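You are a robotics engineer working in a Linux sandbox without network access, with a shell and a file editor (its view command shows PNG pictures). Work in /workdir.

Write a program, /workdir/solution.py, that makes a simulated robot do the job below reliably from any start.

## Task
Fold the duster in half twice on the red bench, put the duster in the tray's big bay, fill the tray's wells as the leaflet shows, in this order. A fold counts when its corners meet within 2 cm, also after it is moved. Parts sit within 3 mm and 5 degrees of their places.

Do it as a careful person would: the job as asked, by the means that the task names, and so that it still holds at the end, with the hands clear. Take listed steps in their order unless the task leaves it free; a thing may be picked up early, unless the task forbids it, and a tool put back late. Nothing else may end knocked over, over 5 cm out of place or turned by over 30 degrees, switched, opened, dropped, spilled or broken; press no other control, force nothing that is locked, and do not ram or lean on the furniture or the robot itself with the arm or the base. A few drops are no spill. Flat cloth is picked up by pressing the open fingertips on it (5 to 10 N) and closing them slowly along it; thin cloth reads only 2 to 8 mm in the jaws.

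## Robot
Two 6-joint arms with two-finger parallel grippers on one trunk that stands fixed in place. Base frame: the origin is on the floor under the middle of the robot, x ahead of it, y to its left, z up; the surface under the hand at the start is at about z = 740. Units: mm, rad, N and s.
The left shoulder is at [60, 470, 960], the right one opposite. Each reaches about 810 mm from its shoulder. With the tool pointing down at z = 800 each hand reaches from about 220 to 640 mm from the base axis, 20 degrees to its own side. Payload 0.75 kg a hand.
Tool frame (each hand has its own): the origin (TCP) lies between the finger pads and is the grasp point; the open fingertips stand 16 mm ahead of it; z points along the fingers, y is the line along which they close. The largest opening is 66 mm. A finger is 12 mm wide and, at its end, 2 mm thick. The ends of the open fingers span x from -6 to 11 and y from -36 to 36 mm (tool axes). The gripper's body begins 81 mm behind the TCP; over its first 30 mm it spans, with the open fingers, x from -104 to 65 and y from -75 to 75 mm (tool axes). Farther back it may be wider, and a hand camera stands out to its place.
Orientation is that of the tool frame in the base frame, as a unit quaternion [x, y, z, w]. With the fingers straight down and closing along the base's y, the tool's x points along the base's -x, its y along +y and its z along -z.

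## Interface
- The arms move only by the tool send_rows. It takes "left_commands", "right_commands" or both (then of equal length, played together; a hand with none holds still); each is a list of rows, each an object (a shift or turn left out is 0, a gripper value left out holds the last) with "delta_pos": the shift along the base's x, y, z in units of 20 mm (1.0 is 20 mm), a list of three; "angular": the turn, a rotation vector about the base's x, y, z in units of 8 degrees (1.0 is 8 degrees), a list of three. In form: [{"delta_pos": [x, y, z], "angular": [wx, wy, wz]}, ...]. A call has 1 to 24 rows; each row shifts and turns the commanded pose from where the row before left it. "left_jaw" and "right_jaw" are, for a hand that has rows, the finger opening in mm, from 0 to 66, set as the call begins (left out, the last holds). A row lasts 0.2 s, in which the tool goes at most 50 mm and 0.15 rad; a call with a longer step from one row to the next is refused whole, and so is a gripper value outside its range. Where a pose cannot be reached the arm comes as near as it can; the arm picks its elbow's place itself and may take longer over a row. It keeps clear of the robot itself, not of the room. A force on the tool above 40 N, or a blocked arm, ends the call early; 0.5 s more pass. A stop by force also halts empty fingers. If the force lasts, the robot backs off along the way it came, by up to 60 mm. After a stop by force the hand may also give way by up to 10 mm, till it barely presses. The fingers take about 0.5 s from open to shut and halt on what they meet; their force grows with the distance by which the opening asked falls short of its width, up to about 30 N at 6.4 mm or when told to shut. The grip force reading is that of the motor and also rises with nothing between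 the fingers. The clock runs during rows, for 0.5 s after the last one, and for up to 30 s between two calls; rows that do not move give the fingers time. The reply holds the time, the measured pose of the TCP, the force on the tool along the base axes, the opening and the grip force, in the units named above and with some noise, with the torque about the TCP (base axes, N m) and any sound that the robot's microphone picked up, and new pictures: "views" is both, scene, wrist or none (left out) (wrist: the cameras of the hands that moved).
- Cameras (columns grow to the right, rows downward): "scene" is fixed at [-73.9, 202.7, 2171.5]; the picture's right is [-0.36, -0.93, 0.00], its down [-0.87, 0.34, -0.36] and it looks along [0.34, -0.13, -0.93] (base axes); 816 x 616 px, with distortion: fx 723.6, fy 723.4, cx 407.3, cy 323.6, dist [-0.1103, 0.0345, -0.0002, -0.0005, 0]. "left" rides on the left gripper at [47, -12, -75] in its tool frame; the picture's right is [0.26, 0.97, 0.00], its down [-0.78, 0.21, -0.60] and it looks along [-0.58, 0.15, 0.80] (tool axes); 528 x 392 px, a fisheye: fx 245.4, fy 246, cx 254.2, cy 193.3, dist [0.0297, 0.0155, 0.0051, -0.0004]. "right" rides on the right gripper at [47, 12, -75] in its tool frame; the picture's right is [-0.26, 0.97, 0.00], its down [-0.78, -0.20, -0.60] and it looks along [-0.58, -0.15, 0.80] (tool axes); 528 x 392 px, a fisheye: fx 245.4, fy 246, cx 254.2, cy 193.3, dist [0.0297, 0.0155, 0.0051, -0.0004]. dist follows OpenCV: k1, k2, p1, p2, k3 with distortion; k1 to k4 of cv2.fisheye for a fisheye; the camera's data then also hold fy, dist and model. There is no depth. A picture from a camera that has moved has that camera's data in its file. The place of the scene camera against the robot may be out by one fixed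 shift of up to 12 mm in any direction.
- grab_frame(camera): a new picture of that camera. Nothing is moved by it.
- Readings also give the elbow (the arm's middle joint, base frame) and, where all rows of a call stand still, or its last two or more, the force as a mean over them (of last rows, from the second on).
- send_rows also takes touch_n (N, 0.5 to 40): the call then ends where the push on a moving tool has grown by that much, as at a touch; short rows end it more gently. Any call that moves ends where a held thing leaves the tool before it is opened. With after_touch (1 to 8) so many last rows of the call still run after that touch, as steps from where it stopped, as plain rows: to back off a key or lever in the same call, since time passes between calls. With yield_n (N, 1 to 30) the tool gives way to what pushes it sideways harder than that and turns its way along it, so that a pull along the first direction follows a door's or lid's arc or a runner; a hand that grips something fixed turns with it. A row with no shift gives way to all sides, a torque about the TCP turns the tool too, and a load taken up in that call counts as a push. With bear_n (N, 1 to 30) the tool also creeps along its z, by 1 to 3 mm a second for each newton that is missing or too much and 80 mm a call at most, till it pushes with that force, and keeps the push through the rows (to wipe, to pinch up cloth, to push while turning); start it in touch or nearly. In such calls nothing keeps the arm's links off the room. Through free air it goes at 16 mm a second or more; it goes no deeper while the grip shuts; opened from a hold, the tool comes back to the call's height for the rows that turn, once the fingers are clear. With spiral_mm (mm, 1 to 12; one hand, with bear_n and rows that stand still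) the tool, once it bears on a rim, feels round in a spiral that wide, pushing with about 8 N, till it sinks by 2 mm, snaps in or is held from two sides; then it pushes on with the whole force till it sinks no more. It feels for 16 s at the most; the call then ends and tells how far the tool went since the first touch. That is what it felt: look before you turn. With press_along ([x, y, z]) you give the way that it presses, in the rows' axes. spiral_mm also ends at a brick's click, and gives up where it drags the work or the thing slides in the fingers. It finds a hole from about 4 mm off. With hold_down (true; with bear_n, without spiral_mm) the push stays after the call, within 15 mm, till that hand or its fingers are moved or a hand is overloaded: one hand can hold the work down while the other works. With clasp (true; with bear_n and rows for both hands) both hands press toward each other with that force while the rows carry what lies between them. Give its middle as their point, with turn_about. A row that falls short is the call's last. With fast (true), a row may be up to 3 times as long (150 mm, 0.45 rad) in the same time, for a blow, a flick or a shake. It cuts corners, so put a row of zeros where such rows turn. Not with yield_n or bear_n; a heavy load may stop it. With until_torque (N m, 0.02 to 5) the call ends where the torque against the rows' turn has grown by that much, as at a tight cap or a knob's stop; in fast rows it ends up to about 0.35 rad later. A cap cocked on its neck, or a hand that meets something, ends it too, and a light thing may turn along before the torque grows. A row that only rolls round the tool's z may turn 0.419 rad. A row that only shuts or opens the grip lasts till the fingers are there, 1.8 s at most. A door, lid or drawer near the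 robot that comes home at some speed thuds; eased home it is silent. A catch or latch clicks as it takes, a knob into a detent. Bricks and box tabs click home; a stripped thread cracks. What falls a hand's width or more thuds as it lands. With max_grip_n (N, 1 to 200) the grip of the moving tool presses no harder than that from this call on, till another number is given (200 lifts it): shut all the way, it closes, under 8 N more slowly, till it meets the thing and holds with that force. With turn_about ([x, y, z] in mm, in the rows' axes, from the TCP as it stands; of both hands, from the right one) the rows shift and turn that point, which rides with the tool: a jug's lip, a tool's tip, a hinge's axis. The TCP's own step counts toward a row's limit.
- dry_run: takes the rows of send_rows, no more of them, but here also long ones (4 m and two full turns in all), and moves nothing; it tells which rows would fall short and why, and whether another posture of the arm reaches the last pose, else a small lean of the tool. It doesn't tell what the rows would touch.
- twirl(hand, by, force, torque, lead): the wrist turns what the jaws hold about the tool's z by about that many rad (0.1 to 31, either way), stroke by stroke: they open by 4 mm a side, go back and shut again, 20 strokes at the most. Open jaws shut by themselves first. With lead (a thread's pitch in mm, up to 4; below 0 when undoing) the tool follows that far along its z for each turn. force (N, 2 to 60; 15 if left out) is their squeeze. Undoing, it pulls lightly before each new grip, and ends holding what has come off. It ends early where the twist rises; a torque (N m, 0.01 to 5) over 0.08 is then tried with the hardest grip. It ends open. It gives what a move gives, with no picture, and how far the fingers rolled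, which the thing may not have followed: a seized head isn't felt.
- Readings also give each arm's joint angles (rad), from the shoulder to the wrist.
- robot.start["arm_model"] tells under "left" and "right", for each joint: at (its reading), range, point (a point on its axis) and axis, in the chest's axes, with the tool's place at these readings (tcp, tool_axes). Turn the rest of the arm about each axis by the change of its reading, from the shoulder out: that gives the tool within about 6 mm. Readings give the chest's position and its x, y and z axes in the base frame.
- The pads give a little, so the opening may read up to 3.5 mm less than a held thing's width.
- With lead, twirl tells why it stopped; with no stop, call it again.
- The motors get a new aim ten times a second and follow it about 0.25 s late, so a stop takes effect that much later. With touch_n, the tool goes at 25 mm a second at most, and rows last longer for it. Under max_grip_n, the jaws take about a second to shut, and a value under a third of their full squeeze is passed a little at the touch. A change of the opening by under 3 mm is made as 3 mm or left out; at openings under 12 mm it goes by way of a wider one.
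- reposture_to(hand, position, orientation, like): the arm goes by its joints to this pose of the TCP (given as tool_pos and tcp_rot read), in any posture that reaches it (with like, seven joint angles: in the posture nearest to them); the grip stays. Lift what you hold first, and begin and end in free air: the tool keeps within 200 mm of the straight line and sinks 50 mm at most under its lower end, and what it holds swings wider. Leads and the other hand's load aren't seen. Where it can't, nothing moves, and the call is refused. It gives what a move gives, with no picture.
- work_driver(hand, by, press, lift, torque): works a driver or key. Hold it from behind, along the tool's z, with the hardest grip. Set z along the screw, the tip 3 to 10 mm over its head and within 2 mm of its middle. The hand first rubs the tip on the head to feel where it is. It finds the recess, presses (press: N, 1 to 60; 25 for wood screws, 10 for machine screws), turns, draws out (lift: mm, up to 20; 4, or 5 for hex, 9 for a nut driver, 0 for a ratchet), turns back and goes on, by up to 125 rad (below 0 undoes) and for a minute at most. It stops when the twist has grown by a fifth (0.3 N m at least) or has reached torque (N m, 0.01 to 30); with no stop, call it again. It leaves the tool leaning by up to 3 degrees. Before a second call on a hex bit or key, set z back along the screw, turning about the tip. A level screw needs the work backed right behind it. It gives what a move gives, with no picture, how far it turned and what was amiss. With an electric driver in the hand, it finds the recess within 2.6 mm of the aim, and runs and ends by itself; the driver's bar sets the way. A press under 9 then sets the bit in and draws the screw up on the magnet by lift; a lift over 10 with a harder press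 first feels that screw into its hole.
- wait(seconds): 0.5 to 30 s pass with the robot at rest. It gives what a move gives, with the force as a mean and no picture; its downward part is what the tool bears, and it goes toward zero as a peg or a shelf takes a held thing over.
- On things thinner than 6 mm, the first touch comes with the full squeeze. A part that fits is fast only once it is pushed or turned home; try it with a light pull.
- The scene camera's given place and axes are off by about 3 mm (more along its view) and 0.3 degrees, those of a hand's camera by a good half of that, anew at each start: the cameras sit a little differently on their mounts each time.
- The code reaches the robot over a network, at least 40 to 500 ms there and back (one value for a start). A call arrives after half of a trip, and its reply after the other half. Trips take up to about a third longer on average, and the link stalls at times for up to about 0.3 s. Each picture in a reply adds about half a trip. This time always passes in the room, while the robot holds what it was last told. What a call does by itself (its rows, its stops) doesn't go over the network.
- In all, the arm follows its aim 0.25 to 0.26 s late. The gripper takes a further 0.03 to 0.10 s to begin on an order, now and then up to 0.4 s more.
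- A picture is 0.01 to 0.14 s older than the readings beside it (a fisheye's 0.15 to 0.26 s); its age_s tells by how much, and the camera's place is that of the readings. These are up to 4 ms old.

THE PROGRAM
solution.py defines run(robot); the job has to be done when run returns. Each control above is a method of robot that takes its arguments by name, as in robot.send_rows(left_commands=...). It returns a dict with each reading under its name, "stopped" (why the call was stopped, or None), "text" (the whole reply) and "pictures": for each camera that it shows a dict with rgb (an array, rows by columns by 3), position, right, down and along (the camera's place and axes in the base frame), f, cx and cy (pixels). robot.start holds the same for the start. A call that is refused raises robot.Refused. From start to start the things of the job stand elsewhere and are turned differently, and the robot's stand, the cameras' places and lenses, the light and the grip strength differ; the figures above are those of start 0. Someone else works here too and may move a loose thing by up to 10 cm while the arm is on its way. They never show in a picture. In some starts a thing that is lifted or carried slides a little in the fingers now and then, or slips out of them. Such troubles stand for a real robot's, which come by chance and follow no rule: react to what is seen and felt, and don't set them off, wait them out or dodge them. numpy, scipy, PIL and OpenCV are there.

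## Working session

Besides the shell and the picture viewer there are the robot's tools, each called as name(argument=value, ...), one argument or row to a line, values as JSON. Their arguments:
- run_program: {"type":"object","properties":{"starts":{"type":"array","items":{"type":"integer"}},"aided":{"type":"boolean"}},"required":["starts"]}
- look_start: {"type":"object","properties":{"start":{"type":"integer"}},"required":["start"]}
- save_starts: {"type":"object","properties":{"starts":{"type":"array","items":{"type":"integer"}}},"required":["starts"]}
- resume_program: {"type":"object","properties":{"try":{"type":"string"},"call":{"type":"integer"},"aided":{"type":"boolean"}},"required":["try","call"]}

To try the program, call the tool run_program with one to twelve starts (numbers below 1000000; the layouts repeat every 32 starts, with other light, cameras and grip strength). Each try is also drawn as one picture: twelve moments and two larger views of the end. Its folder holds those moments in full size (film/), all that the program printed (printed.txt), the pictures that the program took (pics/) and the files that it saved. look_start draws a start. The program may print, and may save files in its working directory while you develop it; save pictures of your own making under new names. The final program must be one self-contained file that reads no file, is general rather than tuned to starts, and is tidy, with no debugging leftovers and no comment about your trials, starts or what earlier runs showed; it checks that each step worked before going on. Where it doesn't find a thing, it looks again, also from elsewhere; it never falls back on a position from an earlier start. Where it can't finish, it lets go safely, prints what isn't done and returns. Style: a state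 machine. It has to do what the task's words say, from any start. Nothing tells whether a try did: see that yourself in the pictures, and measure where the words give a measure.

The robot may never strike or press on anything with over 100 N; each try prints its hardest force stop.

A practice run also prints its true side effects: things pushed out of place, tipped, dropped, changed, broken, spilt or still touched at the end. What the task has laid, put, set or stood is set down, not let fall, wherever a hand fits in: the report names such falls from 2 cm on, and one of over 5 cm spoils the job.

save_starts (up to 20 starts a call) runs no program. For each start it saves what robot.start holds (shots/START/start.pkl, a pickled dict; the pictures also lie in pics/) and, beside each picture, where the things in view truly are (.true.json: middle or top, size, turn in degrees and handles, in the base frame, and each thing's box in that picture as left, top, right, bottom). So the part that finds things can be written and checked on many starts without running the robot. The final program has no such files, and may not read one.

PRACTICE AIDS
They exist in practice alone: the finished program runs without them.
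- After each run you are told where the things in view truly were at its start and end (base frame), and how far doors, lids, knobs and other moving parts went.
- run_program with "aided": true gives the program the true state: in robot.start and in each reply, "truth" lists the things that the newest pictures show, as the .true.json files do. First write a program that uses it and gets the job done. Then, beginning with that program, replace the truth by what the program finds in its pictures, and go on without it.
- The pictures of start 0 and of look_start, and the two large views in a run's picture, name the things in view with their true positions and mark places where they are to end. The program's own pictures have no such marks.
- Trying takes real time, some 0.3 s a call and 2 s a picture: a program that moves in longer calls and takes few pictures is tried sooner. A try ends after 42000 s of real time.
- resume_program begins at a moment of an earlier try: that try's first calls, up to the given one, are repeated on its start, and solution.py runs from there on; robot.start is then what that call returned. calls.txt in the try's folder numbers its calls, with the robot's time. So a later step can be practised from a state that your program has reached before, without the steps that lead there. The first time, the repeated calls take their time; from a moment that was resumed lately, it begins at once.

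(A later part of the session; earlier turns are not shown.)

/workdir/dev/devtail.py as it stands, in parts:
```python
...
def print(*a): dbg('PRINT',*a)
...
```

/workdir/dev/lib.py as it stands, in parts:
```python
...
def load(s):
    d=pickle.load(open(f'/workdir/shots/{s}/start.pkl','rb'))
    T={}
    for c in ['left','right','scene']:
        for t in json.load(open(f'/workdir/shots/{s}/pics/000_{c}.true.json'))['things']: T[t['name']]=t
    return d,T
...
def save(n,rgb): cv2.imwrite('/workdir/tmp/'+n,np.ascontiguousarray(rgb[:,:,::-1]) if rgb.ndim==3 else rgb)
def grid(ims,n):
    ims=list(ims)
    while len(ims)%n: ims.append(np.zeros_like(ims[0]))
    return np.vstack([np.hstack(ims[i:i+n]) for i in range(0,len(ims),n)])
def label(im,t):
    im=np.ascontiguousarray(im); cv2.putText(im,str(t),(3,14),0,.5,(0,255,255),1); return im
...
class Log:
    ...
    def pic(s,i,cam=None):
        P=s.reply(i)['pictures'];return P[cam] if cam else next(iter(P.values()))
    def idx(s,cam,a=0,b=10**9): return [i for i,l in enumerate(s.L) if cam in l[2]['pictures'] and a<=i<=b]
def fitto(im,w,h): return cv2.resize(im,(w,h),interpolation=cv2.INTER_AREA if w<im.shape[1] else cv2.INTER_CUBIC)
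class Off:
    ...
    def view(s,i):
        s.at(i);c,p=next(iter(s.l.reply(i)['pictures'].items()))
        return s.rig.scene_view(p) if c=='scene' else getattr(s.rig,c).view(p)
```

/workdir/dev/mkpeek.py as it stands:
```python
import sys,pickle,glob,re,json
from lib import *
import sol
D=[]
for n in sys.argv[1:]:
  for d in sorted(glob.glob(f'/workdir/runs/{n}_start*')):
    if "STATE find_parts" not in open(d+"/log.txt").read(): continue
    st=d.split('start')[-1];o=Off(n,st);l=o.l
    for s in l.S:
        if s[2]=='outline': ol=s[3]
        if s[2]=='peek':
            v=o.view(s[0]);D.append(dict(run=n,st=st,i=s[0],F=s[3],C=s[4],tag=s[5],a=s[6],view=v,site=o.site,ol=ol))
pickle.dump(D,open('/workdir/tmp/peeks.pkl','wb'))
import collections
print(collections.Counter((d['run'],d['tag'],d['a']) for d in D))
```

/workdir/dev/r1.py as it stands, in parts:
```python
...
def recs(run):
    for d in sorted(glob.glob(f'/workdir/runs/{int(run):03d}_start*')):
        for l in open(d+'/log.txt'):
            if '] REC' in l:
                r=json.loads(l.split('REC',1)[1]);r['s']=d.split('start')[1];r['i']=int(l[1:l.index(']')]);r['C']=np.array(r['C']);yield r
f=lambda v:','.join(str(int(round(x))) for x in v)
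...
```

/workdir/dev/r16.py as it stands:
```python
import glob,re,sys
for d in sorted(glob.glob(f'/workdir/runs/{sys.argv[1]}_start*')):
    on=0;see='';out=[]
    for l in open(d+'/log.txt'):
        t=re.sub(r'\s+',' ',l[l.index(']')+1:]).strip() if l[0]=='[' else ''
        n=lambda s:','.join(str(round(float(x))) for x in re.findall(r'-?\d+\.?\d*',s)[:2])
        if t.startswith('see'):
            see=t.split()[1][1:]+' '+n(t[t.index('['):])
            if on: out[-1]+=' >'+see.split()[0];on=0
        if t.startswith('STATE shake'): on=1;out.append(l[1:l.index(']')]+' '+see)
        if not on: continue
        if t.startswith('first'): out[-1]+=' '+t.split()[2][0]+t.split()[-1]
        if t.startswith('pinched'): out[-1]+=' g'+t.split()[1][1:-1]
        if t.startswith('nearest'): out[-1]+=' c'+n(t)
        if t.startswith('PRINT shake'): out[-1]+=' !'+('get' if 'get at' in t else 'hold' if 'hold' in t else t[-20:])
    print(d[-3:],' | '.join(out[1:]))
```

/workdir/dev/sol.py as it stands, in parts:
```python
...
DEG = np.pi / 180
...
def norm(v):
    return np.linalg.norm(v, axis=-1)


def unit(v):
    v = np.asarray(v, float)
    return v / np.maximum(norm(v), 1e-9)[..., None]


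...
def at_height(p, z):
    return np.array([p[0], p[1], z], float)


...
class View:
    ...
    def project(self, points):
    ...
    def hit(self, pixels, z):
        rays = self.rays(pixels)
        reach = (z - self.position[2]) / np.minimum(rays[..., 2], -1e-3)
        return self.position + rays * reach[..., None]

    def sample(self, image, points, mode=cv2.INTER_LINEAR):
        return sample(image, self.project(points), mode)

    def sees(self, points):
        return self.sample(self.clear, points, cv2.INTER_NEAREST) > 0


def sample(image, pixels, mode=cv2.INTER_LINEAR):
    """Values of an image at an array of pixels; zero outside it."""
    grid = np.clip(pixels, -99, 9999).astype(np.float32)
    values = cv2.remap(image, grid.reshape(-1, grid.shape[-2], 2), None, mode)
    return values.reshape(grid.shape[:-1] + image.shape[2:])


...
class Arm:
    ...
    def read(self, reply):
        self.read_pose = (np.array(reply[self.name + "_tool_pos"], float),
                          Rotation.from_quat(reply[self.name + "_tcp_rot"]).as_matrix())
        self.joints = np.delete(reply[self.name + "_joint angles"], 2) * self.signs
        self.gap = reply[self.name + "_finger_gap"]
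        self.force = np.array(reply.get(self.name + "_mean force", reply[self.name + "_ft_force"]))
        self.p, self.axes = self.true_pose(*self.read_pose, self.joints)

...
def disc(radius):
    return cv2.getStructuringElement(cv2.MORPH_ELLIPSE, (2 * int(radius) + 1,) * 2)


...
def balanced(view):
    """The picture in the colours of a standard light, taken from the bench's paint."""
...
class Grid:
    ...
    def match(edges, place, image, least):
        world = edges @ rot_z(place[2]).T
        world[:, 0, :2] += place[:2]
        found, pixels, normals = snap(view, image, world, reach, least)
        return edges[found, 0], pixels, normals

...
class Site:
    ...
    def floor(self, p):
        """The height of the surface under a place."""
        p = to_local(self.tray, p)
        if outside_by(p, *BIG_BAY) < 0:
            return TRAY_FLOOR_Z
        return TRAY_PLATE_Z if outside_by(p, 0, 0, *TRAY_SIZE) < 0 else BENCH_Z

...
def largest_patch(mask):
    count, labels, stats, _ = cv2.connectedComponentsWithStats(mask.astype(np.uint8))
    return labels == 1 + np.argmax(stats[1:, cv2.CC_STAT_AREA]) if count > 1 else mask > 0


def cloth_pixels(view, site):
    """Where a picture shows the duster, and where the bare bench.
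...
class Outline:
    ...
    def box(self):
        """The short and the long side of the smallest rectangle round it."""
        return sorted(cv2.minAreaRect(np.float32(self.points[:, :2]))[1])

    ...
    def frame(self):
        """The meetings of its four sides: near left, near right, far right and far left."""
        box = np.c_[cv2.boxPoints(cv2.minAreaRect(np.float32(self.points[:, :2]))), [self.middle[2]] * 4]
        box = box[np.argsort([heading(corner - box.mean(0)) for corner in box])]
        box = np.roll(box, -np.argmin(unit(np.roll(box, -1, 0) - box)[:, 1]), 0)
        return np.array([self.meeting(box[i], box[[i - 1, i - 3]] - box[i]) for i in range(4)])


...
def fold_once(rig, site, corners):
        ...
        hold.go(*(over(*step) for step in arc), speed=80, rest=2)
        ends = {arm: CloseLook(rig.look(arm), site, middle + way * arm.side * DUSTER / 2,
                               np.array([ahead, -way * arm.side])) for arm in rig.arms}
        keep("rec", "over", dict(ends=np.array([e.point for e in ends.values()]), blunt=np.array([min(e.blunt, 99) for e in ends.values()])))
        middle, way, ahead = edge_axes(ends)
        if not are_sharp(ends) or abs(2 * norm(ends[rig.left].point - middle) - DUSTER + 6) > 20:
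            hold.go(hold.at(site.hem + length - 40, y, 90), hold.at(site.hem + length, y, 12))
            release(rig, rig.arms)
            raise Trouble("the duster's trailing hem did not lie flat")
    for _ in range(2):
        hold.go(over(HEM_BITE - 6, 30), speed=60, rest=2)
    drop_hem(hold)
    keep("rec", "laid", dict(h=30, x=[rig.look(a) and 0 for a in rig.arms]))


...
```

```bash
cd /workdir/dev; cat r1.py | head -20; cat v11.py; cat > r18.py <<'P'
from r1 import *
line='';G=lambda C,o:'|'.join(f(C[k]-C[o[0]]) for k in o[1:])
for r in recs(sys.argv[1]):
    C=r['C'];t=r['tag']
    if t=='before':
        near=np.argsort(C[:,0])[:2];near=near[np.argsort(-C[near,1])]
        far=sorted([i for i in range(4) if i not in near],key=lambda i:-C[i,1]);o=[far[0],near[0],near[1],far[1]]
    if t=='strip': line=f"{r['s']}:{r['i']}"
    if t=='over' and 'gaps' in r: bl=f" a{r['a']} bl{r['blunt'][0]:.0f}"
    if t=='again': line+=bl+' t'+f((np.array(r['ends'])-C[o[0]])[:2]);A0=C[o[0]]
    if t=='down2': line+=f" d{r['i']} A"+f((C[o[0]]-A0)[:2])+' '+G(C,o)
    if t=='laid' and r['h']!=30: line+=' L '+'|'.join(G(C,o).split('|')[1:])
    if t=='X': print(line+' X '+'|'.join(G(C,o).split('|')[1:])+f'={round(np.linalg.norm(C[:,None]-C,axis=-1).max())}')
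P
python3 r18.py 058
```

```text
import sys,json,glob,numpy as np,collections,re
def recs(run):
    for d in sorted(glob.glob(f'/workdir/runs/{int(run):03d}_start*')):
        for l in open(d+'/log.txt'):
            if '] REC' in l:
                r=json.loads(l.split('REC',1)[1]);r['s']=d.split('start')[1];r['i']=int(l[1:l.index(']')]);r['C']=np.array(r['C']);yield r
f=lambda v:','.join(str(int(round(x))) for x in v)
if __name__=='__main__':
  out=collections.defaultdict(list)
  for r in recs(sys.argv[1]):
    C=r['C']
    if r['tag']=='before': near=np.argsort(C[:,0])[:2];near=near[np.argsort(-C[near,1])];m=r['margin']
    if r['tag']=='pinched':
        out[r['v']].append(f"{r['s']}:{r['i']} m{m} g{r['gaps']}".replace(', ',','))
    if r['tag']=='over': out[r['v']][-1]+=' b'+f(r['blunt'])
    if r['tag']=='F1':
        far=[i for i in range(4) if i not in near];far=sorted(far,key=lambda i:-C[i,1])
        out[r['v']][-1]+=f" [{r['i']}] "+' | '.join(f(C[a]-C[b]) for a,b in zip(near,far))
  for v in sorted(out): print(v,*out[v],sep='\n  ')
# v11.py run tags starts : hand pictures at REC tags
import sys
from lib import *
from r1 import recs
R=list(recs(sys.argv[1]));ims=[];tags=sys.argv[2].split(',')
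for st in sys.argv[3:]:
    st,_,k=st.partition('.');l=Log(sys.argv[1],st)
    for t in tags:
        t,c=t.split(':');c={'l':'left','r':'right'}[c]
        i0=[r['i'] for r in R if r['s']==st and r['tag']=='strip'][int(k or 0)]
        i=[r['i'] for r in R if r['s']==st and r['tag']==t and r['i']>=i0][0];i=l.idx(c,0,i)[-1]
        ims.append(label(fitto(l.pic(i,c)['rgb'][20:320,70:470],320,240),f'{st}:{i} {t} {c[0]}'))
save('a.png',np.uint8(np.clip(grid(ims,len(tags))*1.2,0,255)))
166:425 a3 bl5 t-3,4 d446 A-1,12 -4,3,6|4,-52,22|3,-39,13 L -5,-9,26|0,-12,9 X -17,2,7|-3,0,10=18
166:563 a8 bl6 t20,16 d585 A1,8 21,11,9|36,-22,10|45,-20,10 L 27,34,14|47,0,19 X 25,45,4|40,34,14=54
167:226 a0 bl3 t2,6 d264 A1,-3 0,4,8|-12,-17,13|19,-25,5 L -13,-12,11|17,-21,14 X -15,-15,0|11,-16,15=30
167:732 a-4 bl7 t-1,0 d752 A2,13 5,0,2|-11,-55,14|-5,-54,16 L -13,-34,24|-16,-32,14 X -17,-21,17|-16,-29,9=48
167:885 a3 bl0 t1,0 d905 A-3,1 7,-12,13|26,-32,26|15,-35,13 L 11,-5,21|9,-24,23 X 8,1,12|-9,-16,23=29
168:503 a-19 bl4 t2,10 d532 A3,11 -5,3,-3|0,-23,29|-3,-35,14 L -8,-5,9|-8,-25,14 X -11,-7,4|-8,-10,13=19
169:470 a2 bl6 t2,3 d490 A0,3 7,-4,0|0,-20,17|26,-29,1 L -2,-11,25|25,-34,16 X -2,-1,9|16,-2,20=26
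170:325 a-1 bl5 t7,15 d357 A2,12 9,11,-2|0,-27,11|1,-48,-5 L 4,-9,6|1,-20,19 X 3,-6,-1|0,-2,4=22
171:349 a4 bl-0 t5,2 d371 A-5,0 0,-2,1|3,-39,17|10,-35,8 L -5,-8,16|2,-26,17 X -7,-2,8|0,-4,17=17
172:292 a-9 bl7 t-1,2 d332 A-1,1 4,1,2|-7,-35,15|-8,-37,7 L -3,-11,18|-5,-24,20 X -3,0,11|-3,0,13=14
172:555 a2 bl3 t-2,12 d586 A-1,-2 -8,5,1|-6,-15,29|-3,-27,5 L -8,9,1|-6,-13,15 X -6,8,1|-6,1,17=18
173:227 a1 bl4 t-2,0 d248 A-2,1 -1,-2,3|0,-38,10|9,-38,6 L -2,-8,17|4,-21,19 X -3,1,7|4,-2,9=11
174:492 a-11 bl4 t1,2 d513 A5,9 10,0,7|-14,-51,23|-7,-48,3 L -11,-12,7|-2,-29,14 X -12,-9,0|-5,-14,11=26
174:701 a13 bl-1 t0,3 d729 A1,1 15,-8,16|8,-25,6|19,-25,13 L 2,1,18|23,-6,18 X -5,17,2|2,21,8=23
175:524 a4 bl1 t5,8 d562 A-2,2 -2,4,2|16,-23,33|12,-27,23 L -1,26,9|4,8,21 X -1,30,1|-3,17,5=30
175:750 a8 bl1 t4,-2 d779 A-2,8 12,-2,7|12,-33,38|18,-37,16 L 10,-61,28|20,-61,14 X 13,28,0|8,-49,7=77
176:165 a-2 bl3 t3,2 d186 A-3,0 5,-2,3|-3,-38,14|3,-37,5 L -5,-9,16|-1,-21,18 X -5,-1,7|-2,-5,16=17
177:283 a3 bl1 t-2,0 d319 A-1,2 12,0,3|-3,-44,21|1,-37,9 L -12,-1,10|-6,-14,19 X -13,1,3|-9,-3,12=22
177:513 a2 bl4 t-1,-1 d539 A-4,1 3,-2,8|19,-29,38|3,-41,9 L 10,-3,14|-6,-26,20 X 6,0,12|-1,-2,10=13
```

```bash
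cd /workdir/dev; cat > r19.py <<'P'
from r1 import *
R=[]
for n in sys.argv[1:]:
  for r in recs(n):
    C=r['C'];t=r['tag']
    if t=='before':
        near=np.argsort(C[:,0])[:2];near=near[np.argsort(-C[near,1])]
        far=sorted([i for i in range(4) if i not in near],key=lambda i:-C[i,1])
    if t=='over' and 'gaps' not in r: E=np.array(r['ends']);Co=C;io=r['i']
    if t=='laid' and r['h']==30:
        row=np.r_[(C[near]-C[far])[:,:2].ravel(),(E-Co[far])[:,:2].ravel(),(C[far]-Co[far])[:,:2].ravel(),(C[near]-E)[:,:2].ravel(),(Co[near]-E).ravel()]
        R.append(row)
        if len(sys.argv)==2: print(r['s'],io,' | '.join(f(row[k:k+4]) for k in (0,4,8,12)),'|',f(row[16:]))
R=np.array(R);np.set_printoptions(precision=1,suppress=True,linewidth=200)
R=R[abs(R[:,:4]).max(1)<35]
print(len(R));print(np.median(R,0));print(R.std(0));np.set_printoptions(precision=2)
print(np.corrcoef(R.T)[:4])
P
python3 r19.py 058; python3 r19.py 056 057 058
```

```text
166 411 -3,2,-5,7 | -5,-2,-7,1 | -1,0,-1,0 | 1,4,1,6 | 55,-3,72,50,6,59
166 549 15,7,-13,4 | -4,0,-6,1 | -8,0,-1,0 | 10,7,-8,3 | 64,6,66,41,5,56
167 212 -1,1,-23,14 | -2,1,1,1 | -1,0,0,0 | 0,0,-24,13 | 76,-6,80,47,9,57
167 718 4,1,3,8 | -2,-1,-3,2 | -2,0,-4,0 | 4,2,2,6 | 47,-5,49,57,-2,54
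167 871 4,-17,10,12 | -2,-1,-3,7 | -1,-3,0,-1 | 4,-19,13,4 | 68,9,77,44,11,60
168 223 23,1,-5,5 | 2,1,-1,3 | -10,2,1,1 | 12,2,-3,3 | 64,-7,66,53,9,54
168 489 -5,2,-4,-2 | -6,-4,0,3 | -1,5,-1,-1 | 0,11,-5,-6 | 42,3,57,47,-7,62
169 456 5,-3,-13,6 | -2,-2,-3,3 | -2,1,-1,0 | 5,0,-11,3 | 51,-2,64,50,2,59
170 311 5,8,-10,5 | -2,2,-7,0 | -3,1,1,0 | 4,7,-2,5 | 52,-1,58,52,12,49
171 335 0,-3,-4,4 | 2,-3,2,-1 | -3,1,0,0 | -5,1,-6,5 | 38,-10,59,48,7,56
172 278 7,1,2,4 | -1,-1,-2,1 | -2,1,0,0 | 6,3,4,3 | 58,-3,58,58,0,67
172 541 -5,4,-5,6 | -2,1,-4,3 | -1,0,-9,-1 | -4,3,-10,2 | 57,5,60,59,14,77
173 213 -1,-2,-5,2 | -5,-4,-6,1 | -2,1,-1,0 | 2,3,0,1 | 49,2,61,55,4,57
174 226 1,-2,-8,7 | -1,2,0,6 | -3,0,-1,0 | -1,-4,-9,1 | 44,-11,59,51,-4,57
174 478 8,0,-9,11 | 0,1,2,5 | -3,1,0,0 | 4,0,-11,6 | 48,-6,63,42,2,62
174 616 -3,11,-3,-1 | -5,5,2,5 | -3,2,0,0 | -1,8,-5,-6 | 43,5,60,45,-3,54
174 687 17,-16,-15,11 | -2,2,2,4 | -8,1,1,2 | 10,-17,-16,9 | 72,-19,75,41,1,58
175 339 0,-5,-11,14 | 5,-2,3,2 | -1,-1,0,0 | -6,-4,-14,12 | 54,-2,77,50,13,64
175 510 -2,1,-1,1 | 3,-1,4,0 | -3,1,-1,-1 | -8,3,-6,0 | 40,0,62,39,4,60
175 736 9,-7,-11,4 | 4,-2,3,0 | -2,0,0,0 | 3,-5,-14,4 | 44,-11,58,39,7,61
176 151 5,-3,-9,8 | 1,2,3,3 | -4,1,-1,0 | 0,-4,-13,5 | 44,-16,60,49,-5,66
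177 269 12,-1,-4,10 | 1,0,0,0 | -2,1,0,0 | 9,0,-4,10 | 55,-8,65,52,11,55
177 499 2,-4,5,11 | 1,0,3,3 | -2,0,-8,-2 | -1,-4,-6,6 | 54,1,62,54,8,69
23
[ 4.   0.  -5.   6.  -1.5  0.1 -0.2  2.3 -2.   1.   0.   0.   1.9  0.7 -6.3  4.3 51.5 -3.2 62.  49.6  4.7 59. ]
[ 7.1  6.3  7.   4.3  2.9  2.   3.4  2.   2.4  1.4  2.5  0.7  5.2  6.8  7.5  4.5 10.   7.   7.5  5.7  5.9  5.9]
[[ 1.   -0.24 -0.17  0.21  0.29  0.24  0.01  0.03 -0.8  -0.02  0.38  0.61  0.84 -0.29 -0.04  0.29  0.43 -0.39  0.13 -0.18  0.09 -0.31]
 [-0.24  1.   -0.12 -0.52 -0.34  0.26 -0.3  -0.27  0.    0.44 -0.12 -0.15 -0.14  0.93 -0.02 -0.4  -0.29  0.35 -0.44  0.25 -0.12 -0.17]
 [-0.17 -0.12  1.   -0.18 -0.03 -0.19 -0.04  0.21  0.24 -0.15 -0.34 -0.53 -0.11 -0.08  0.84 -0.36 -0.26  0.42 -0.34  0.3  -0.02  0.19]
 [ 0.21 -0.52 -0.18  1.    0.38  0.16  0.15  0.23  0.09 -0.65 -0.06  0.1   0.12 -0.65 -0.26  0.88  0.57 -0.28  0.62  0.06  0.42  0.15]]
75
[ 5.   0.  -4.   6.   0.7 -0.8  0.6  2.2 -4.   1.   0.   0.  -0.3  1.4 -3.9  2.9 51.3 -3.2 60.  45.6  4.5 57. ]
[ 6.9  6.2  8.5  6.4  4.3  2.5  3.6  4.5  3.9  1.8  2.2  1.7  7.2  7.   8.3  5.7 10.1 11.4  7.7  8.9 10.5  8.5]
[[ 1.    0.11 -0.22  0.3  -0.03  0.2  -0.14  0.19 -0.52 -0.05  0.41  0.28  0.69  0.02 -0.06  0.28  0.42 -0.16 -0.06 -0.23  0.07 -0.25]
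 [ 0.11  1.   -0.05  0.12 -0.09  0.05 -0.17  0.18  0.06  0.1  -0.03 -0.01  0.19  0.89  0.01 -0.01  0.17  0.37 -0.04 -0.19  0.16 -0.17]
 [-0.22 -0.05  1.   -0.24  0.14 -0.4   0.25 -0.1   0.09 -0.12 -0.23 -0.1  -0.24  0.06  0.86 -0.22 -0.11  0.45 -0.37  0.11  0.31 -0.19]
 [ 0.3   0.12 -0.24  1.    0.08  0.22  0.08  0.5   0.04 -0.4   0.05 -0.09  0.26 -0.08 -0.27  0.7   0.37  0.03  0.2  -0.23  0.31  0.1 ]]
```

```bash
cd /workdir/dev; cat > r20.py <<'P'
import sys,glob,collections
T=collections.Counter();N=collections.Counter()
for d in sorted(glob.glob(f'/workdir/runs/{sys.argv[1]}_start*')):
    last=None
    for l in open(d+'/log.txt'):
        w=l.split()
        if len(w)>2 and w[1]=='STATE':
            if last: T[last[0]]+=int(w[-1])-last[1];N[last[0]]+=int(w[-1])-last[1]>2
            last=w[2],int(w[-1])
print(', '.join(f'{k} {v}/{N[k]}' for k,v in T.most_common()))
P
python3 r20.py 058; sed -i "s/join(out\[1:\])/join(out)/" r16.py; python3 r16.py 058
```

```text
shake_out 6649/71, seat 1979/43, fold_once 1732/34, spread 1727/43, read_duster 1387/150, clear_lane 1349/54, fold_again 1343/23, hand_over 1250/42, smooth 739/19, survey 690/12, check_packet 464/19, stow 295/8, check_strip 190/23, check_bay 75/8, uncover 73/2, find_parts 37/3, check_wells 11/1, next_part 0/0
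166 158 .31 139,337 r40 ! is not where it was >.31 | 168 .31 140,338 r36 g6.1 !ter trails no corner >.18 | 194 .18 96,244 r42 g3.1 c488,-67 !get >.20 | 219 .20 123,210 l40 g1.7 c502,67 !get >.24 | 245 .24 167,192 r30 g3.7 c320,-30 g2.0 c434,106 g1.7 >.67 | 317 .64 264,278 r40 g1.4 c356,-23 g1.7 c313,66 g1.7 >.96 | 477 .27 163,172 r30 g1.7 c306,-33 g2.0 c357,41 g1.7 >.83 | 618 .28 173,177 l30 g0.3 !hold >.28 | 633 .28 173,176 l36 g2.7 c397,3 g2.7 c432,-44 !get >.34 | 673 .34 149,323 l42 g1.7 c355,114 g2.0 c454,145 g7.5 >.39 | 721 .39 180,321 r40 g2.0 ! could not be lifted >.37 | 735 .37 162,316 r30 g1.7 c318,-36 g2.0 c369,46 g2.0 >.80 | 896 .85 268,319 r40 g2.0 c328,34 g2.0 c322,100 g2.0
167 137 .28 143,293 r40 g2.0 c302,19 g1.6 c340,74 g1.6 >.87 | 297 .27 168,172 l30 g1.6 c327,77 g1.2 c421,-27 g2.3 >.52 | 348 .52 186,335 r40 g2.3 c372,26 g2.0 !now the measured one >.22 | 379 .22 129,278 l42 g4.7 c357,2 g1.6 c340,102 g1.6 >.70 | 525 .88 279,318 r40 g2.0 c313,7 g2.7 c378,16 g2.7 >.32 | 574 .32 212,277 r40 g2.3 c425,-34 g2.0 c482,-73 g2.0 >.30 | 622 .30 164,319 l36 g1.6 c341,103 g1.6 c324,65 g2.0 >.92 | 785 .27 170,174 r30 g0.0 !hold >.27 | 800 .27 169,173 r36 g2.0 c330,-16 g2.3 c342,32 g1.6 >.84 | 938 .27 165,172 r30 g0.0 !hold
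168 126 .31 151,296 r40 g2.2 c299,-5 g1.7 c314,76 g1.7 >.77 | 290 .35 186,294 r40 g2.6 c428,-43 !get >.21 | 315 .21 151,194 r36 g2.0 c376,26 g1.9 c415,137 !get >.38 | 359 .38 143,392 l42 g7.8 c340,106 g1.5 !hold >.33 | 395 .33 168,260 r40 g2.4 c332,-14 g1.7 c331,48 g1.9 >.83 | 589 .19 133,205 r30 g0.5 !hold >.23 | 604 .23 143,228 r36 g1.7 c357,2 g1.5 c327,27 g1.7 >.76 | 760 .95 315,317 l40 g1.9 c310,2 g1.7 c360,25 g2.0 >.81
169 152 .30 193,238 r30 g1.6 c512,-58 !get >.25 | 178 .25 167,207 l36 g3.2 c453,62 g1.6 c419,103 g2.0 >.93 | 285 .89 280,320 r40 g2.2 c445,-88 g2.0 c422,196 !get >.50 | 325 .50 227,293 l40 g2.4 c486,61 g1.8 c401,89 g1.6 >.73
170 82 .28 144,286 r40 g2.1 c307,-39 g2.1 c306,77 g2.1 >.63 | 241 .80 272,333 r40 g2.4 c400,15 g2.7 c301,23 g2.1 >.70 | 390 .27 165,168 l30 g2.1 c340,155 g0.0 !hold >.27 | 426 .27 162,263 r36 g1.8 c383,38 g2.1 c367,-24 g2.1 >.36 | 474 .36 195,306 r40 g2.7 c432,-27 g2.1 c448,98 !get >.26 | 517 .26 126,297 r40 g2.4 c458,33 g2.1 c291,30 g1.8 >.40 | 574 .40 216,302 r40 g2.1 c316,1 g2.7 c336,109 g1.8 >.58 | 723 .97 315,315 r40 g1.8 ! could not be lifted
171 123 .28 164,291 r40 g2.0 c313,43 g2.0 c323,72 g1.7 >.68 | 202 .27 186,218 r36 g2.0 c339,-25 g1.4 c430,70 g2.0 >.79
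172 140 .26 148,277 r40 g0.0 !hold >.27 | 157 .27 154,278 r36 g1.8 c405,12 g2.9 c354,14 g2.0 >.27 | 207 .27 181,286 r40 g1.5 c339,-37 g1.5 c415,-47 g2.0 >.94 | 388 .19 137,186 r30 g1.5 c356,-14 g0.6 !hold >.18 | 422 .18 110,206 r36 g2.5 c446,-61 !get >.21 | 447 .21 153,180 r42 g1.7 c339,93 g1.3 c341,84 g1.5 >.83
173 139 .27 141,284 r40 g2.1 c383,35 g2.1 c303,85 g1.8 >.98
174 152 .30 151,304 r40 g2.3 c321,49 g1.7 c329,61 g2.3 >.97 | 274 .28 163,172 r30 g2.3 c329,21 g1.7 c392,31 g1.7 >.78 | 405 .77 280,292 r40 g2.0 c307,5 g2.3 c314,54 g1.3 >.86 | 546 .27 164,170 r30 g2.0 c340,-89 g1.7 c319,92 g2.0 >.91 | 760 .27 165,169 l30 g0.7 c282,140 g2.6 c312,-60 g3.3
175 86 .27 136,290 r40 g2.3 c306,44 g2.1 c320,64 g1.8 >.73 | 134 .73 254,333 r40 g1.8 ! could not be lifted >.72 | 149 .72 260,326 r40 g2.3 c318,51 g2.3 c326,74 g1.8 >.71 | 230 .71 253,330 r40 g2.1 c318,-83 g1.8 c330,85 g1.8 >.78 | 388 .35 110,325 r40 g1.8 c421,-35 g3.1 c382,-39 g1.8 >.46 | 437 .46 246,313 r40 g1.8 c332,8 g2.1 c340,20 g2.1 >.95 | 594 .28 164,176 l30 g1.8 c301,132 g1.8 c363,63 g2.9 >.38 | 645 .38 172,393 l36 g2.3 c344,15 g1.8 c426,5 g2.1 >.75 | 811 .26 162,173 l30 g1.8 c318,64 g2.1 c335,81 g1.8 >.80
176 81 .31 150,307 r40 g1.8 c303,44 g1.8 c336,45 g1.8 >.94
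177 141 .31 152,286 r40 g1.9 c311,71 g1.4 c318,52 g1.9 >.65 | 194 .65 249,331 r40 g2.2 c322,51 g1.7 c307,69 g1.2 >.88 | 350 .27 162,172 r30 g1.7 c303,-1 g1.0 c420,141 !get >.43 | 425 .33 173,344 r40 g2.6 c336,-35 g1.2 c399,-40 g2.2 >.85
```

```bash
cd /workdir/dev; cat > v17.py <<'P'
# v17.py run starts : the duster at each read, with what follows
import sys,re
from lib import *
ims=[]
for st in sys.argv[2:]:
    o=Off(sys.argv[1],st);l=o.l;T=open(l.dir+'/log.txt').read().split('\n')
    for k,t in enumerate(T):
        m=re.match(r'\[(\d+)\] see (\S+)',t)
        if not m or float(m[2])<.5: continue
        i=int(m[1]);nx=''
        for u in T[k+1:]:
            if '] see ' in u: break
            if '] STATE' in u: nx+=dict(spread='s',shake_out='K',fold_once='1').get(u.split()[2],'')
            if 'PRINT' in u: nx+='!'
        v=o.view(i);y0=o.site.lane+225
        P=np.dstack([*np.meshgrid(700-np.arange(196)*2.3,y0-np.arange(196)*2.3,indexing='ij'),np.full((196,196),742.)])
        im=np.uint8(np.clip(v.sample(v.rgb,P)*v.gain,0,255))
        for s in l.S:
            if s[0]==i and s[2]=='outline' and s[5] is not None:
                for c in s[5]: cv2.circle(im,(int((y0-c[1])/2.3),int((700-c[0])/2.3)),2,(0,0,255),-1)
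        ims.append(label(im,f'{st}:{i} {m[2][1:]} {nx}'))
save('a.png',grid(ims,8))
P
python3 v17.py 058 166 167 168 169 170 175
```

```text
(no output)
```

View /workdir/tmp/a.png

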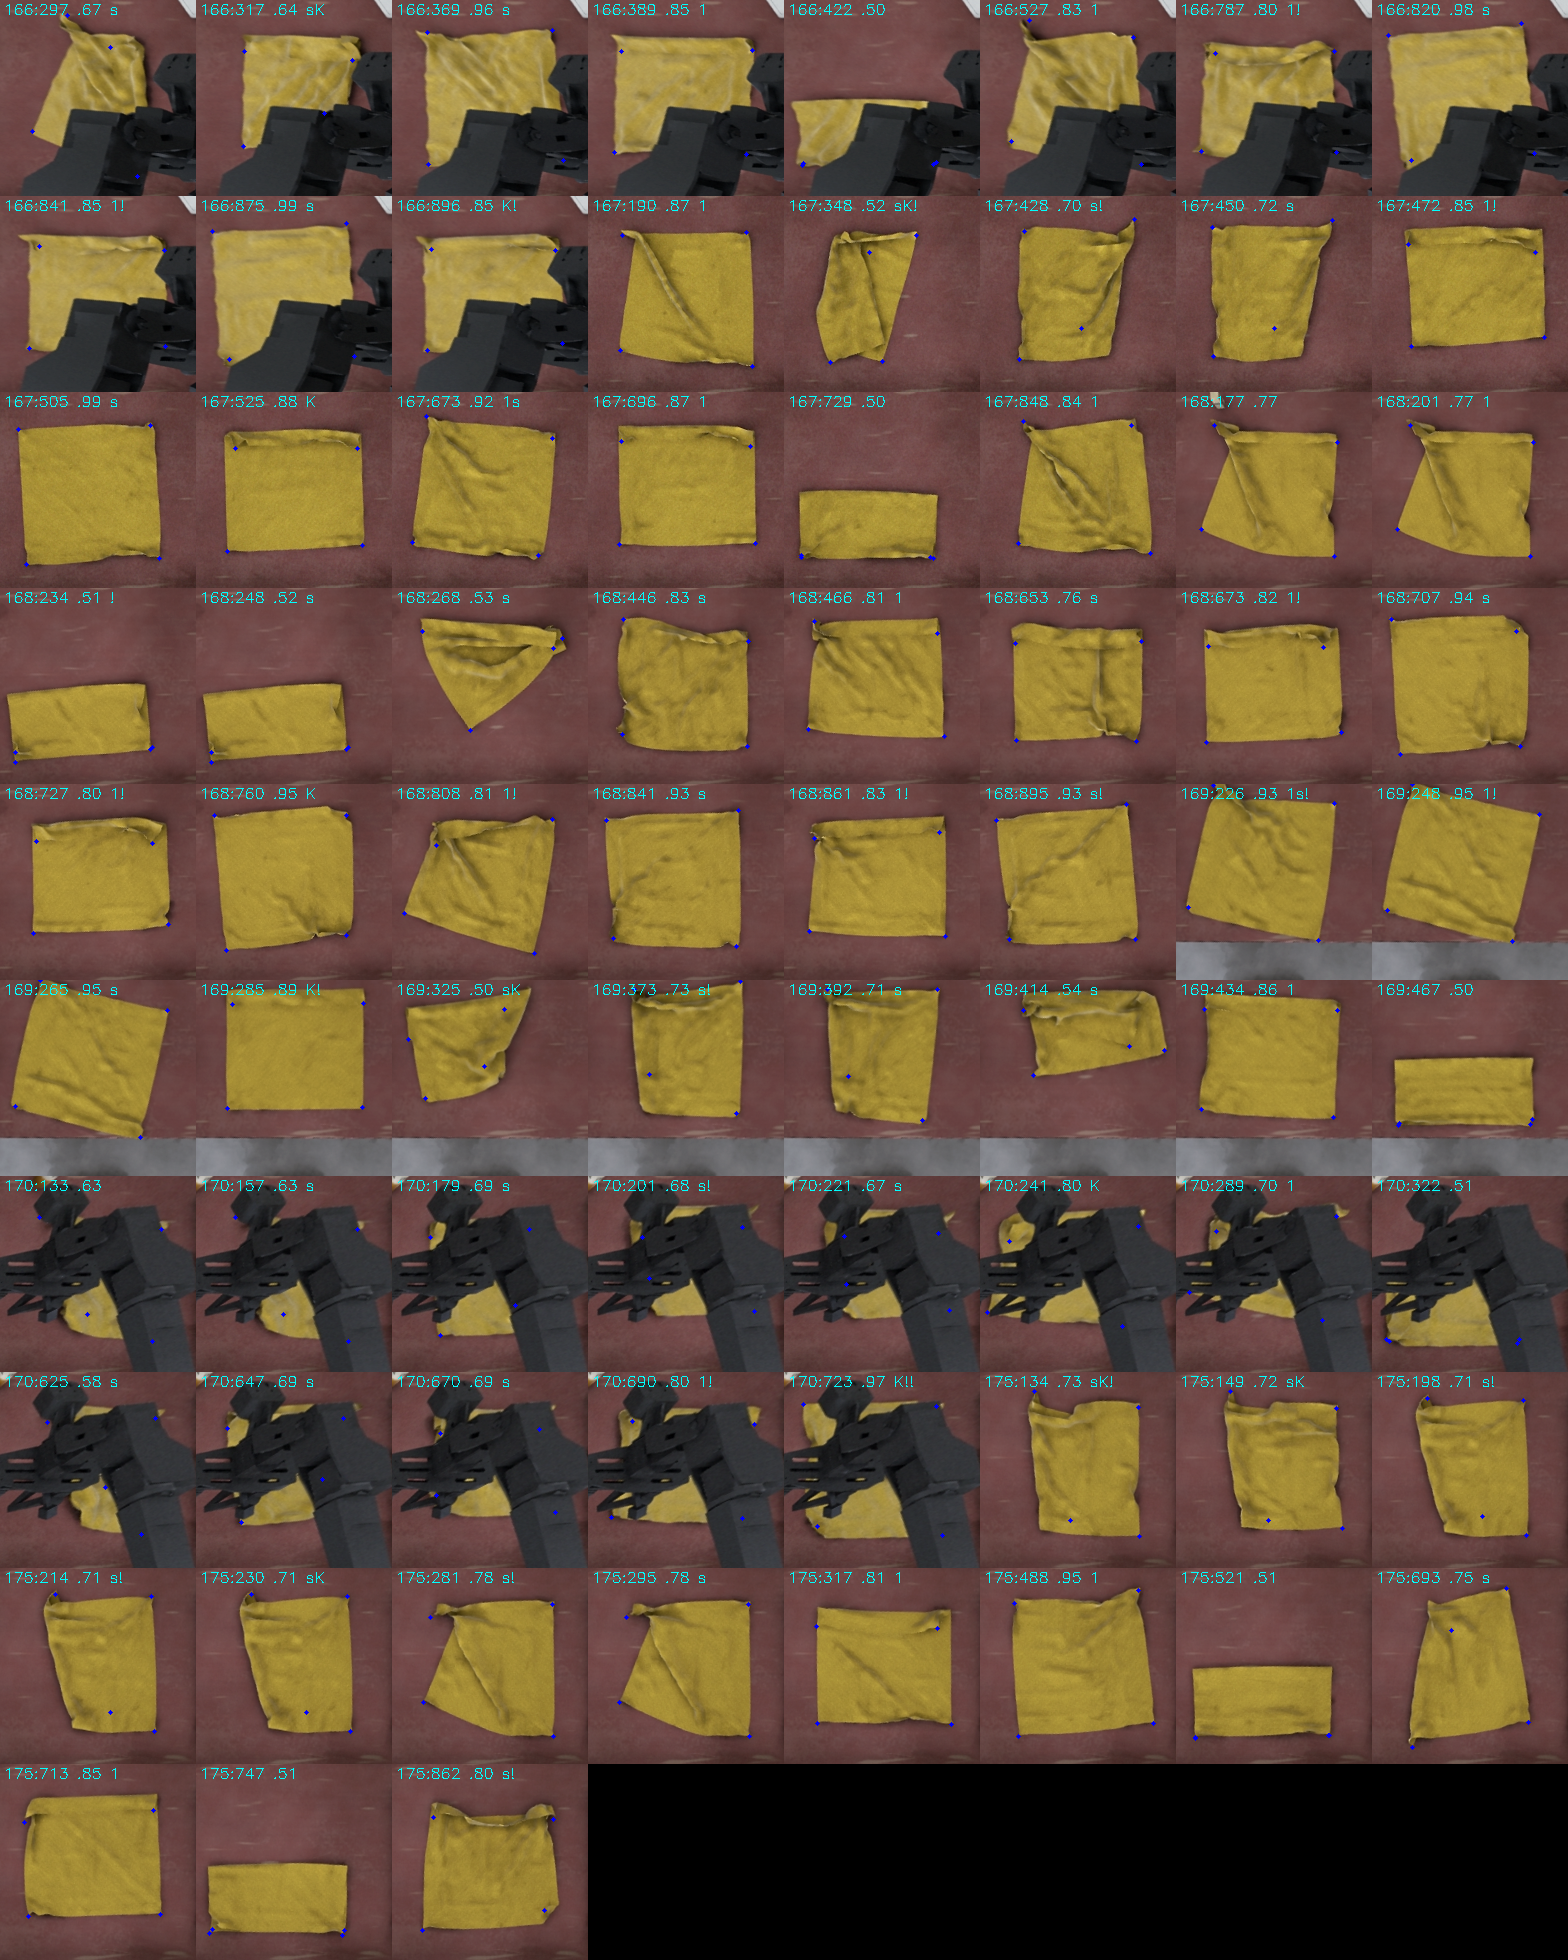

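```bash
cd /workdir/dev; cat > v18.py <<'P'
# aborted first folds
import sys,re
from lib import *
ims=[]
for n in sys.argv[1:]:
 for d in sorted(glob.glob(f'/workdir/runs/{n}_start*')):
    st=d.split('start')[-1];T=open(d+'/log.txt').read().split('\n');l=None
    for k,t in enumerate(T):
        if '"tag": "over"' in t: r=json.loads(t.split('REC')[1]);i=int(t[1:t.index(']')]);c+=1
        if '"tag": "before"' in t: c=0
        if 'trailing hem' in t:
            l=l or Log(n,st);E=np.array(r['ends'])
            for j,cam in enumerate(('left','right')):
                ims.append(label(np.uint8(np.clip(fitto(l.pic(l.idx(cam,0,i)[-1])['rgb'],264,196)*1.2,0,255)),f"{st}:{i} #{c} bl{r['blunt'][j]:.0f} L{np.linalg.norm(E[0]-E[1]):.0f}"))
save('a.png',grid(ims,6))
P
python3 v18.py 058
```

```text
(no output)
```

View /workdir/tmp/a.png

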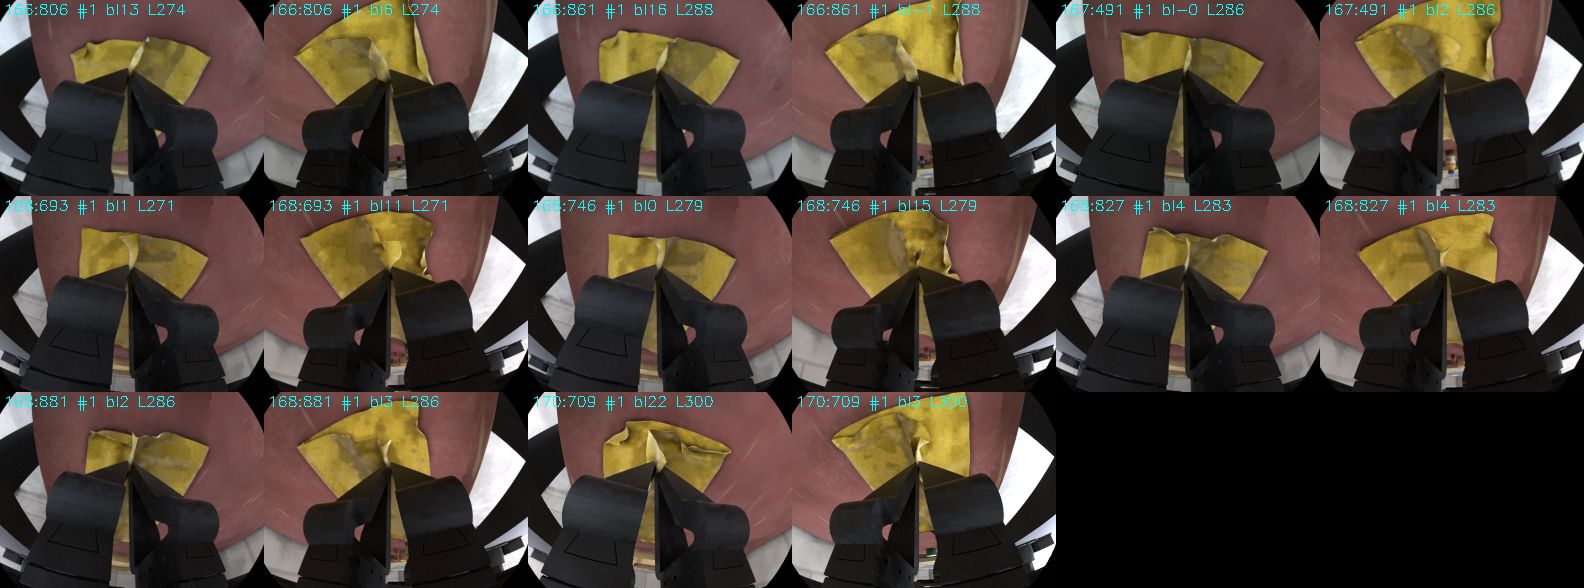

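```bash
cd /workdir/dev; sed -i "s#/workdir/tmp/peeks.pkl#/workdir/tmp/peeks.pkl#" mkpeek.py; python3 mkpeek.py 055 056 057 058; cat > v15.py <<'P'
# v15.py run tag a maxbox: peeks
import sys,pickle
from lib import *
import sol
D=pickle.load(open('/workdir/tmp/peeks.pkl','rb'));ims=[]
for d in D:
    if d['run'] in sys.argv[1] and d['tag']==sys.argv[2] and str(d['a']) in sys.argv[3].split(',') and max(cv2.minAreaRect(np.float32(d['ol'][:,:2]))[1])<float(sys.argv[4]):
        v=d['view'];C=d['C'];c=v.project(d['F'][0]);im=np.uint8(np.clip(sol.balanced(v)*1.1,0,255))
        im=cv2.resize(cv2.getRectSubPix(im,(170,110),(float(c[0])+25,float(c[1])+25)),None,fx=1.8,fy=1.8,interpolation=cv2.INTER_CUBIC)[::-1,::-1]
        ims.append(label(im,f"{d['st']}:{d['i']} a{d['a']} ={np.linalg.norm(C[:,None]-C,axis=-1).max():.0f} z{np.ptp(C[:,2]):.0f}"))
save('a.png',grid(ims,4))
P
python3 v15.py 058 X 1,3 167
```

```text
Counter({('055', 'X', 0): 22, ('055', 'X', 25): 22, ('056', 'X', 0): 20, ('056', 'Y', 0): 20, ('057', 'X', 0): 20, ('057', 'X', 2): 20, ('058', 'X', 0): 19, ('058', 'X', 10): 19, ('058', 'X', 20): 19, ('057', 'X', 1): 17, ('055', 'near', 0): 12, ('055', 'near', 25): 12, ('057', 'near', 0): 12, ('058', 'X', 1): 12, ('056', 'near', 0): 7})
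```

View /workdir/tmp/a.png

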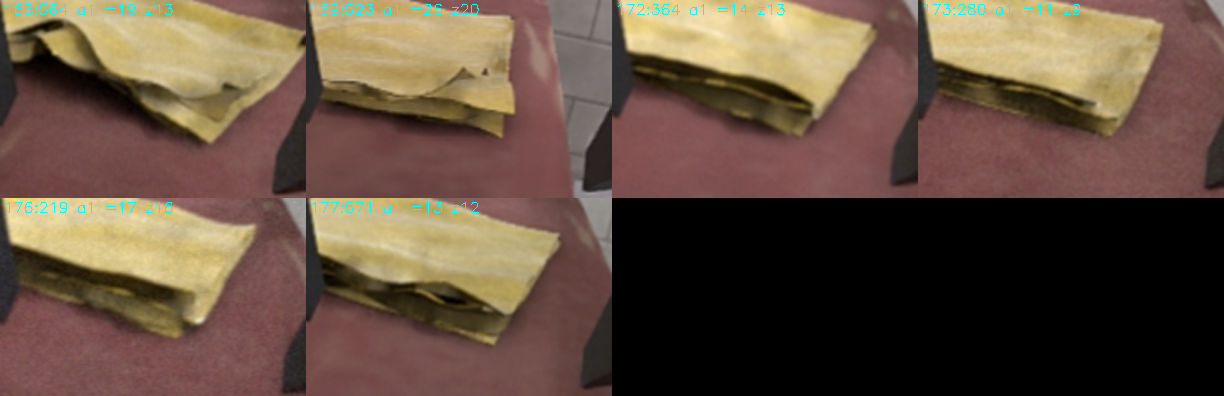

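```bash
cd /workdir/dev; cat > fr.py <<'P'
import sys,pickle
from lib import *
import sol
from sol import *
STEP=.5
def tip_gap(views, site, frame, K=3.0, R=9):
    view=views[0]
    ways = unit(frame[[3, 1]] - frame[0])
    s=np.arange(-20,90,STEP);P=at_height(frame[0],site.floor(frame.mean(0))+2)+s[:,None,None]*ways[0]+s[None,:,None]*ways[1]
    L=np.log(np.mean([balanced(v)[...,:2].mean(-1) for v in views],0)+5)
    L=view.sample(L,P,cv2.INTER_CUBIC)
    cloth=largest_patch((view.sample(np.float32(cloth_pixels(view,site)[0]),P)>.5)&view.sees(P))
    y,x=np.mgrid[-14:15,-14:15];E=0
    for a in np.arange(0,180,15)*DEG:
        u,v=x*np.cos(a)+y*np.sin(a),y*np.cos(a)-x*np.sin(a)
        g=np.exp(-u*u/(2*1.6**2)-v*v/(2*5.5**2));g2=np.exp(-u*u/(2*4**2)-v*v/(2*5.5**2))
        k=u*g/(u*u*g).sum()-u*g2/(u*u*g2).sum()
        E=np.maximum(E,abs(cv2.filter2D(L,-1,k)))
    noise=np.median(E[110:,110:][cloth[110:,110:]]) if cloth[110:,110:].any() else 1
    calm=cloth&(E<K*noise)
    top=largest_patch(cv2.erode(np.uint8(calm),disc(R)))
    def tip(m):
        p=np.argwhere(m);return p[p.sum(1)<=p.sum(1).min()+3].mean(0)*STEP if len(p) else np.full(2,99.)
    a,d=tip(cloth),tip(top)-R*STEP-3
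    im=np.dstack([np.uint8(np.clip(E/noise*40,0,255))]*3);im[~cloth]=im[~cloth]//2+np.uint8([60,0,0]);im[top,1]+=50
    for p,c in((a,(255,0,0)),(d,(0,255,0))): cv2.circle(im,(int(p[1]/STEP),int(p[0]/STEP)),3,c,-1)
    return d-a,noise,im
if __name__=='__main__':
  D=pickle.load(open('/workdir/tmp/peeks.pkl','rb'));R=[]
  for j,d in enumerate(D):
    if d['a']==int(sys.argv[3]):
        C=d['C'];box=sorted(cv2.minAreaRect(np.float32(d['ol'][:,:2]))[1])
        if box[1]>float(sys.argv[1]) or d['tag'] not in sys.argv[2]: continue
        V=[d['view']]+[e['view'] for e in D[j+1:j+3] if e['a'] in(10,20) and d['a']==0]
        o,n,im=tip_gap(V,d['site'],d['F'])
        v=V[0];H=v.hit(v.project(C),742);F=d['F'];w=unit(F[[3,1]]-F[0]);H=H@w.T;t=H[C[:,2].argmax()]-H[H.sum(1).argmin()]
        m=np.linalg.norm(C[:,None]-C,axis=-1).max()
        label(im,f"{d['st']}:{d['i']} ={m:.0f} n{n*1e4:.0f}");cv2.putText(im,f"{o[0]:.0f},{o[1]:.0f} true {t[0]:.0f},{t[1]:.0f}",(50,212),0,.5,(255,255,0),1)
        R.append((m,j,im))
  save('a.png',grid([r[2] for r in sorted(R)],7))
P
python3 fr.py 167 X 0
```

```text
(no output)
```

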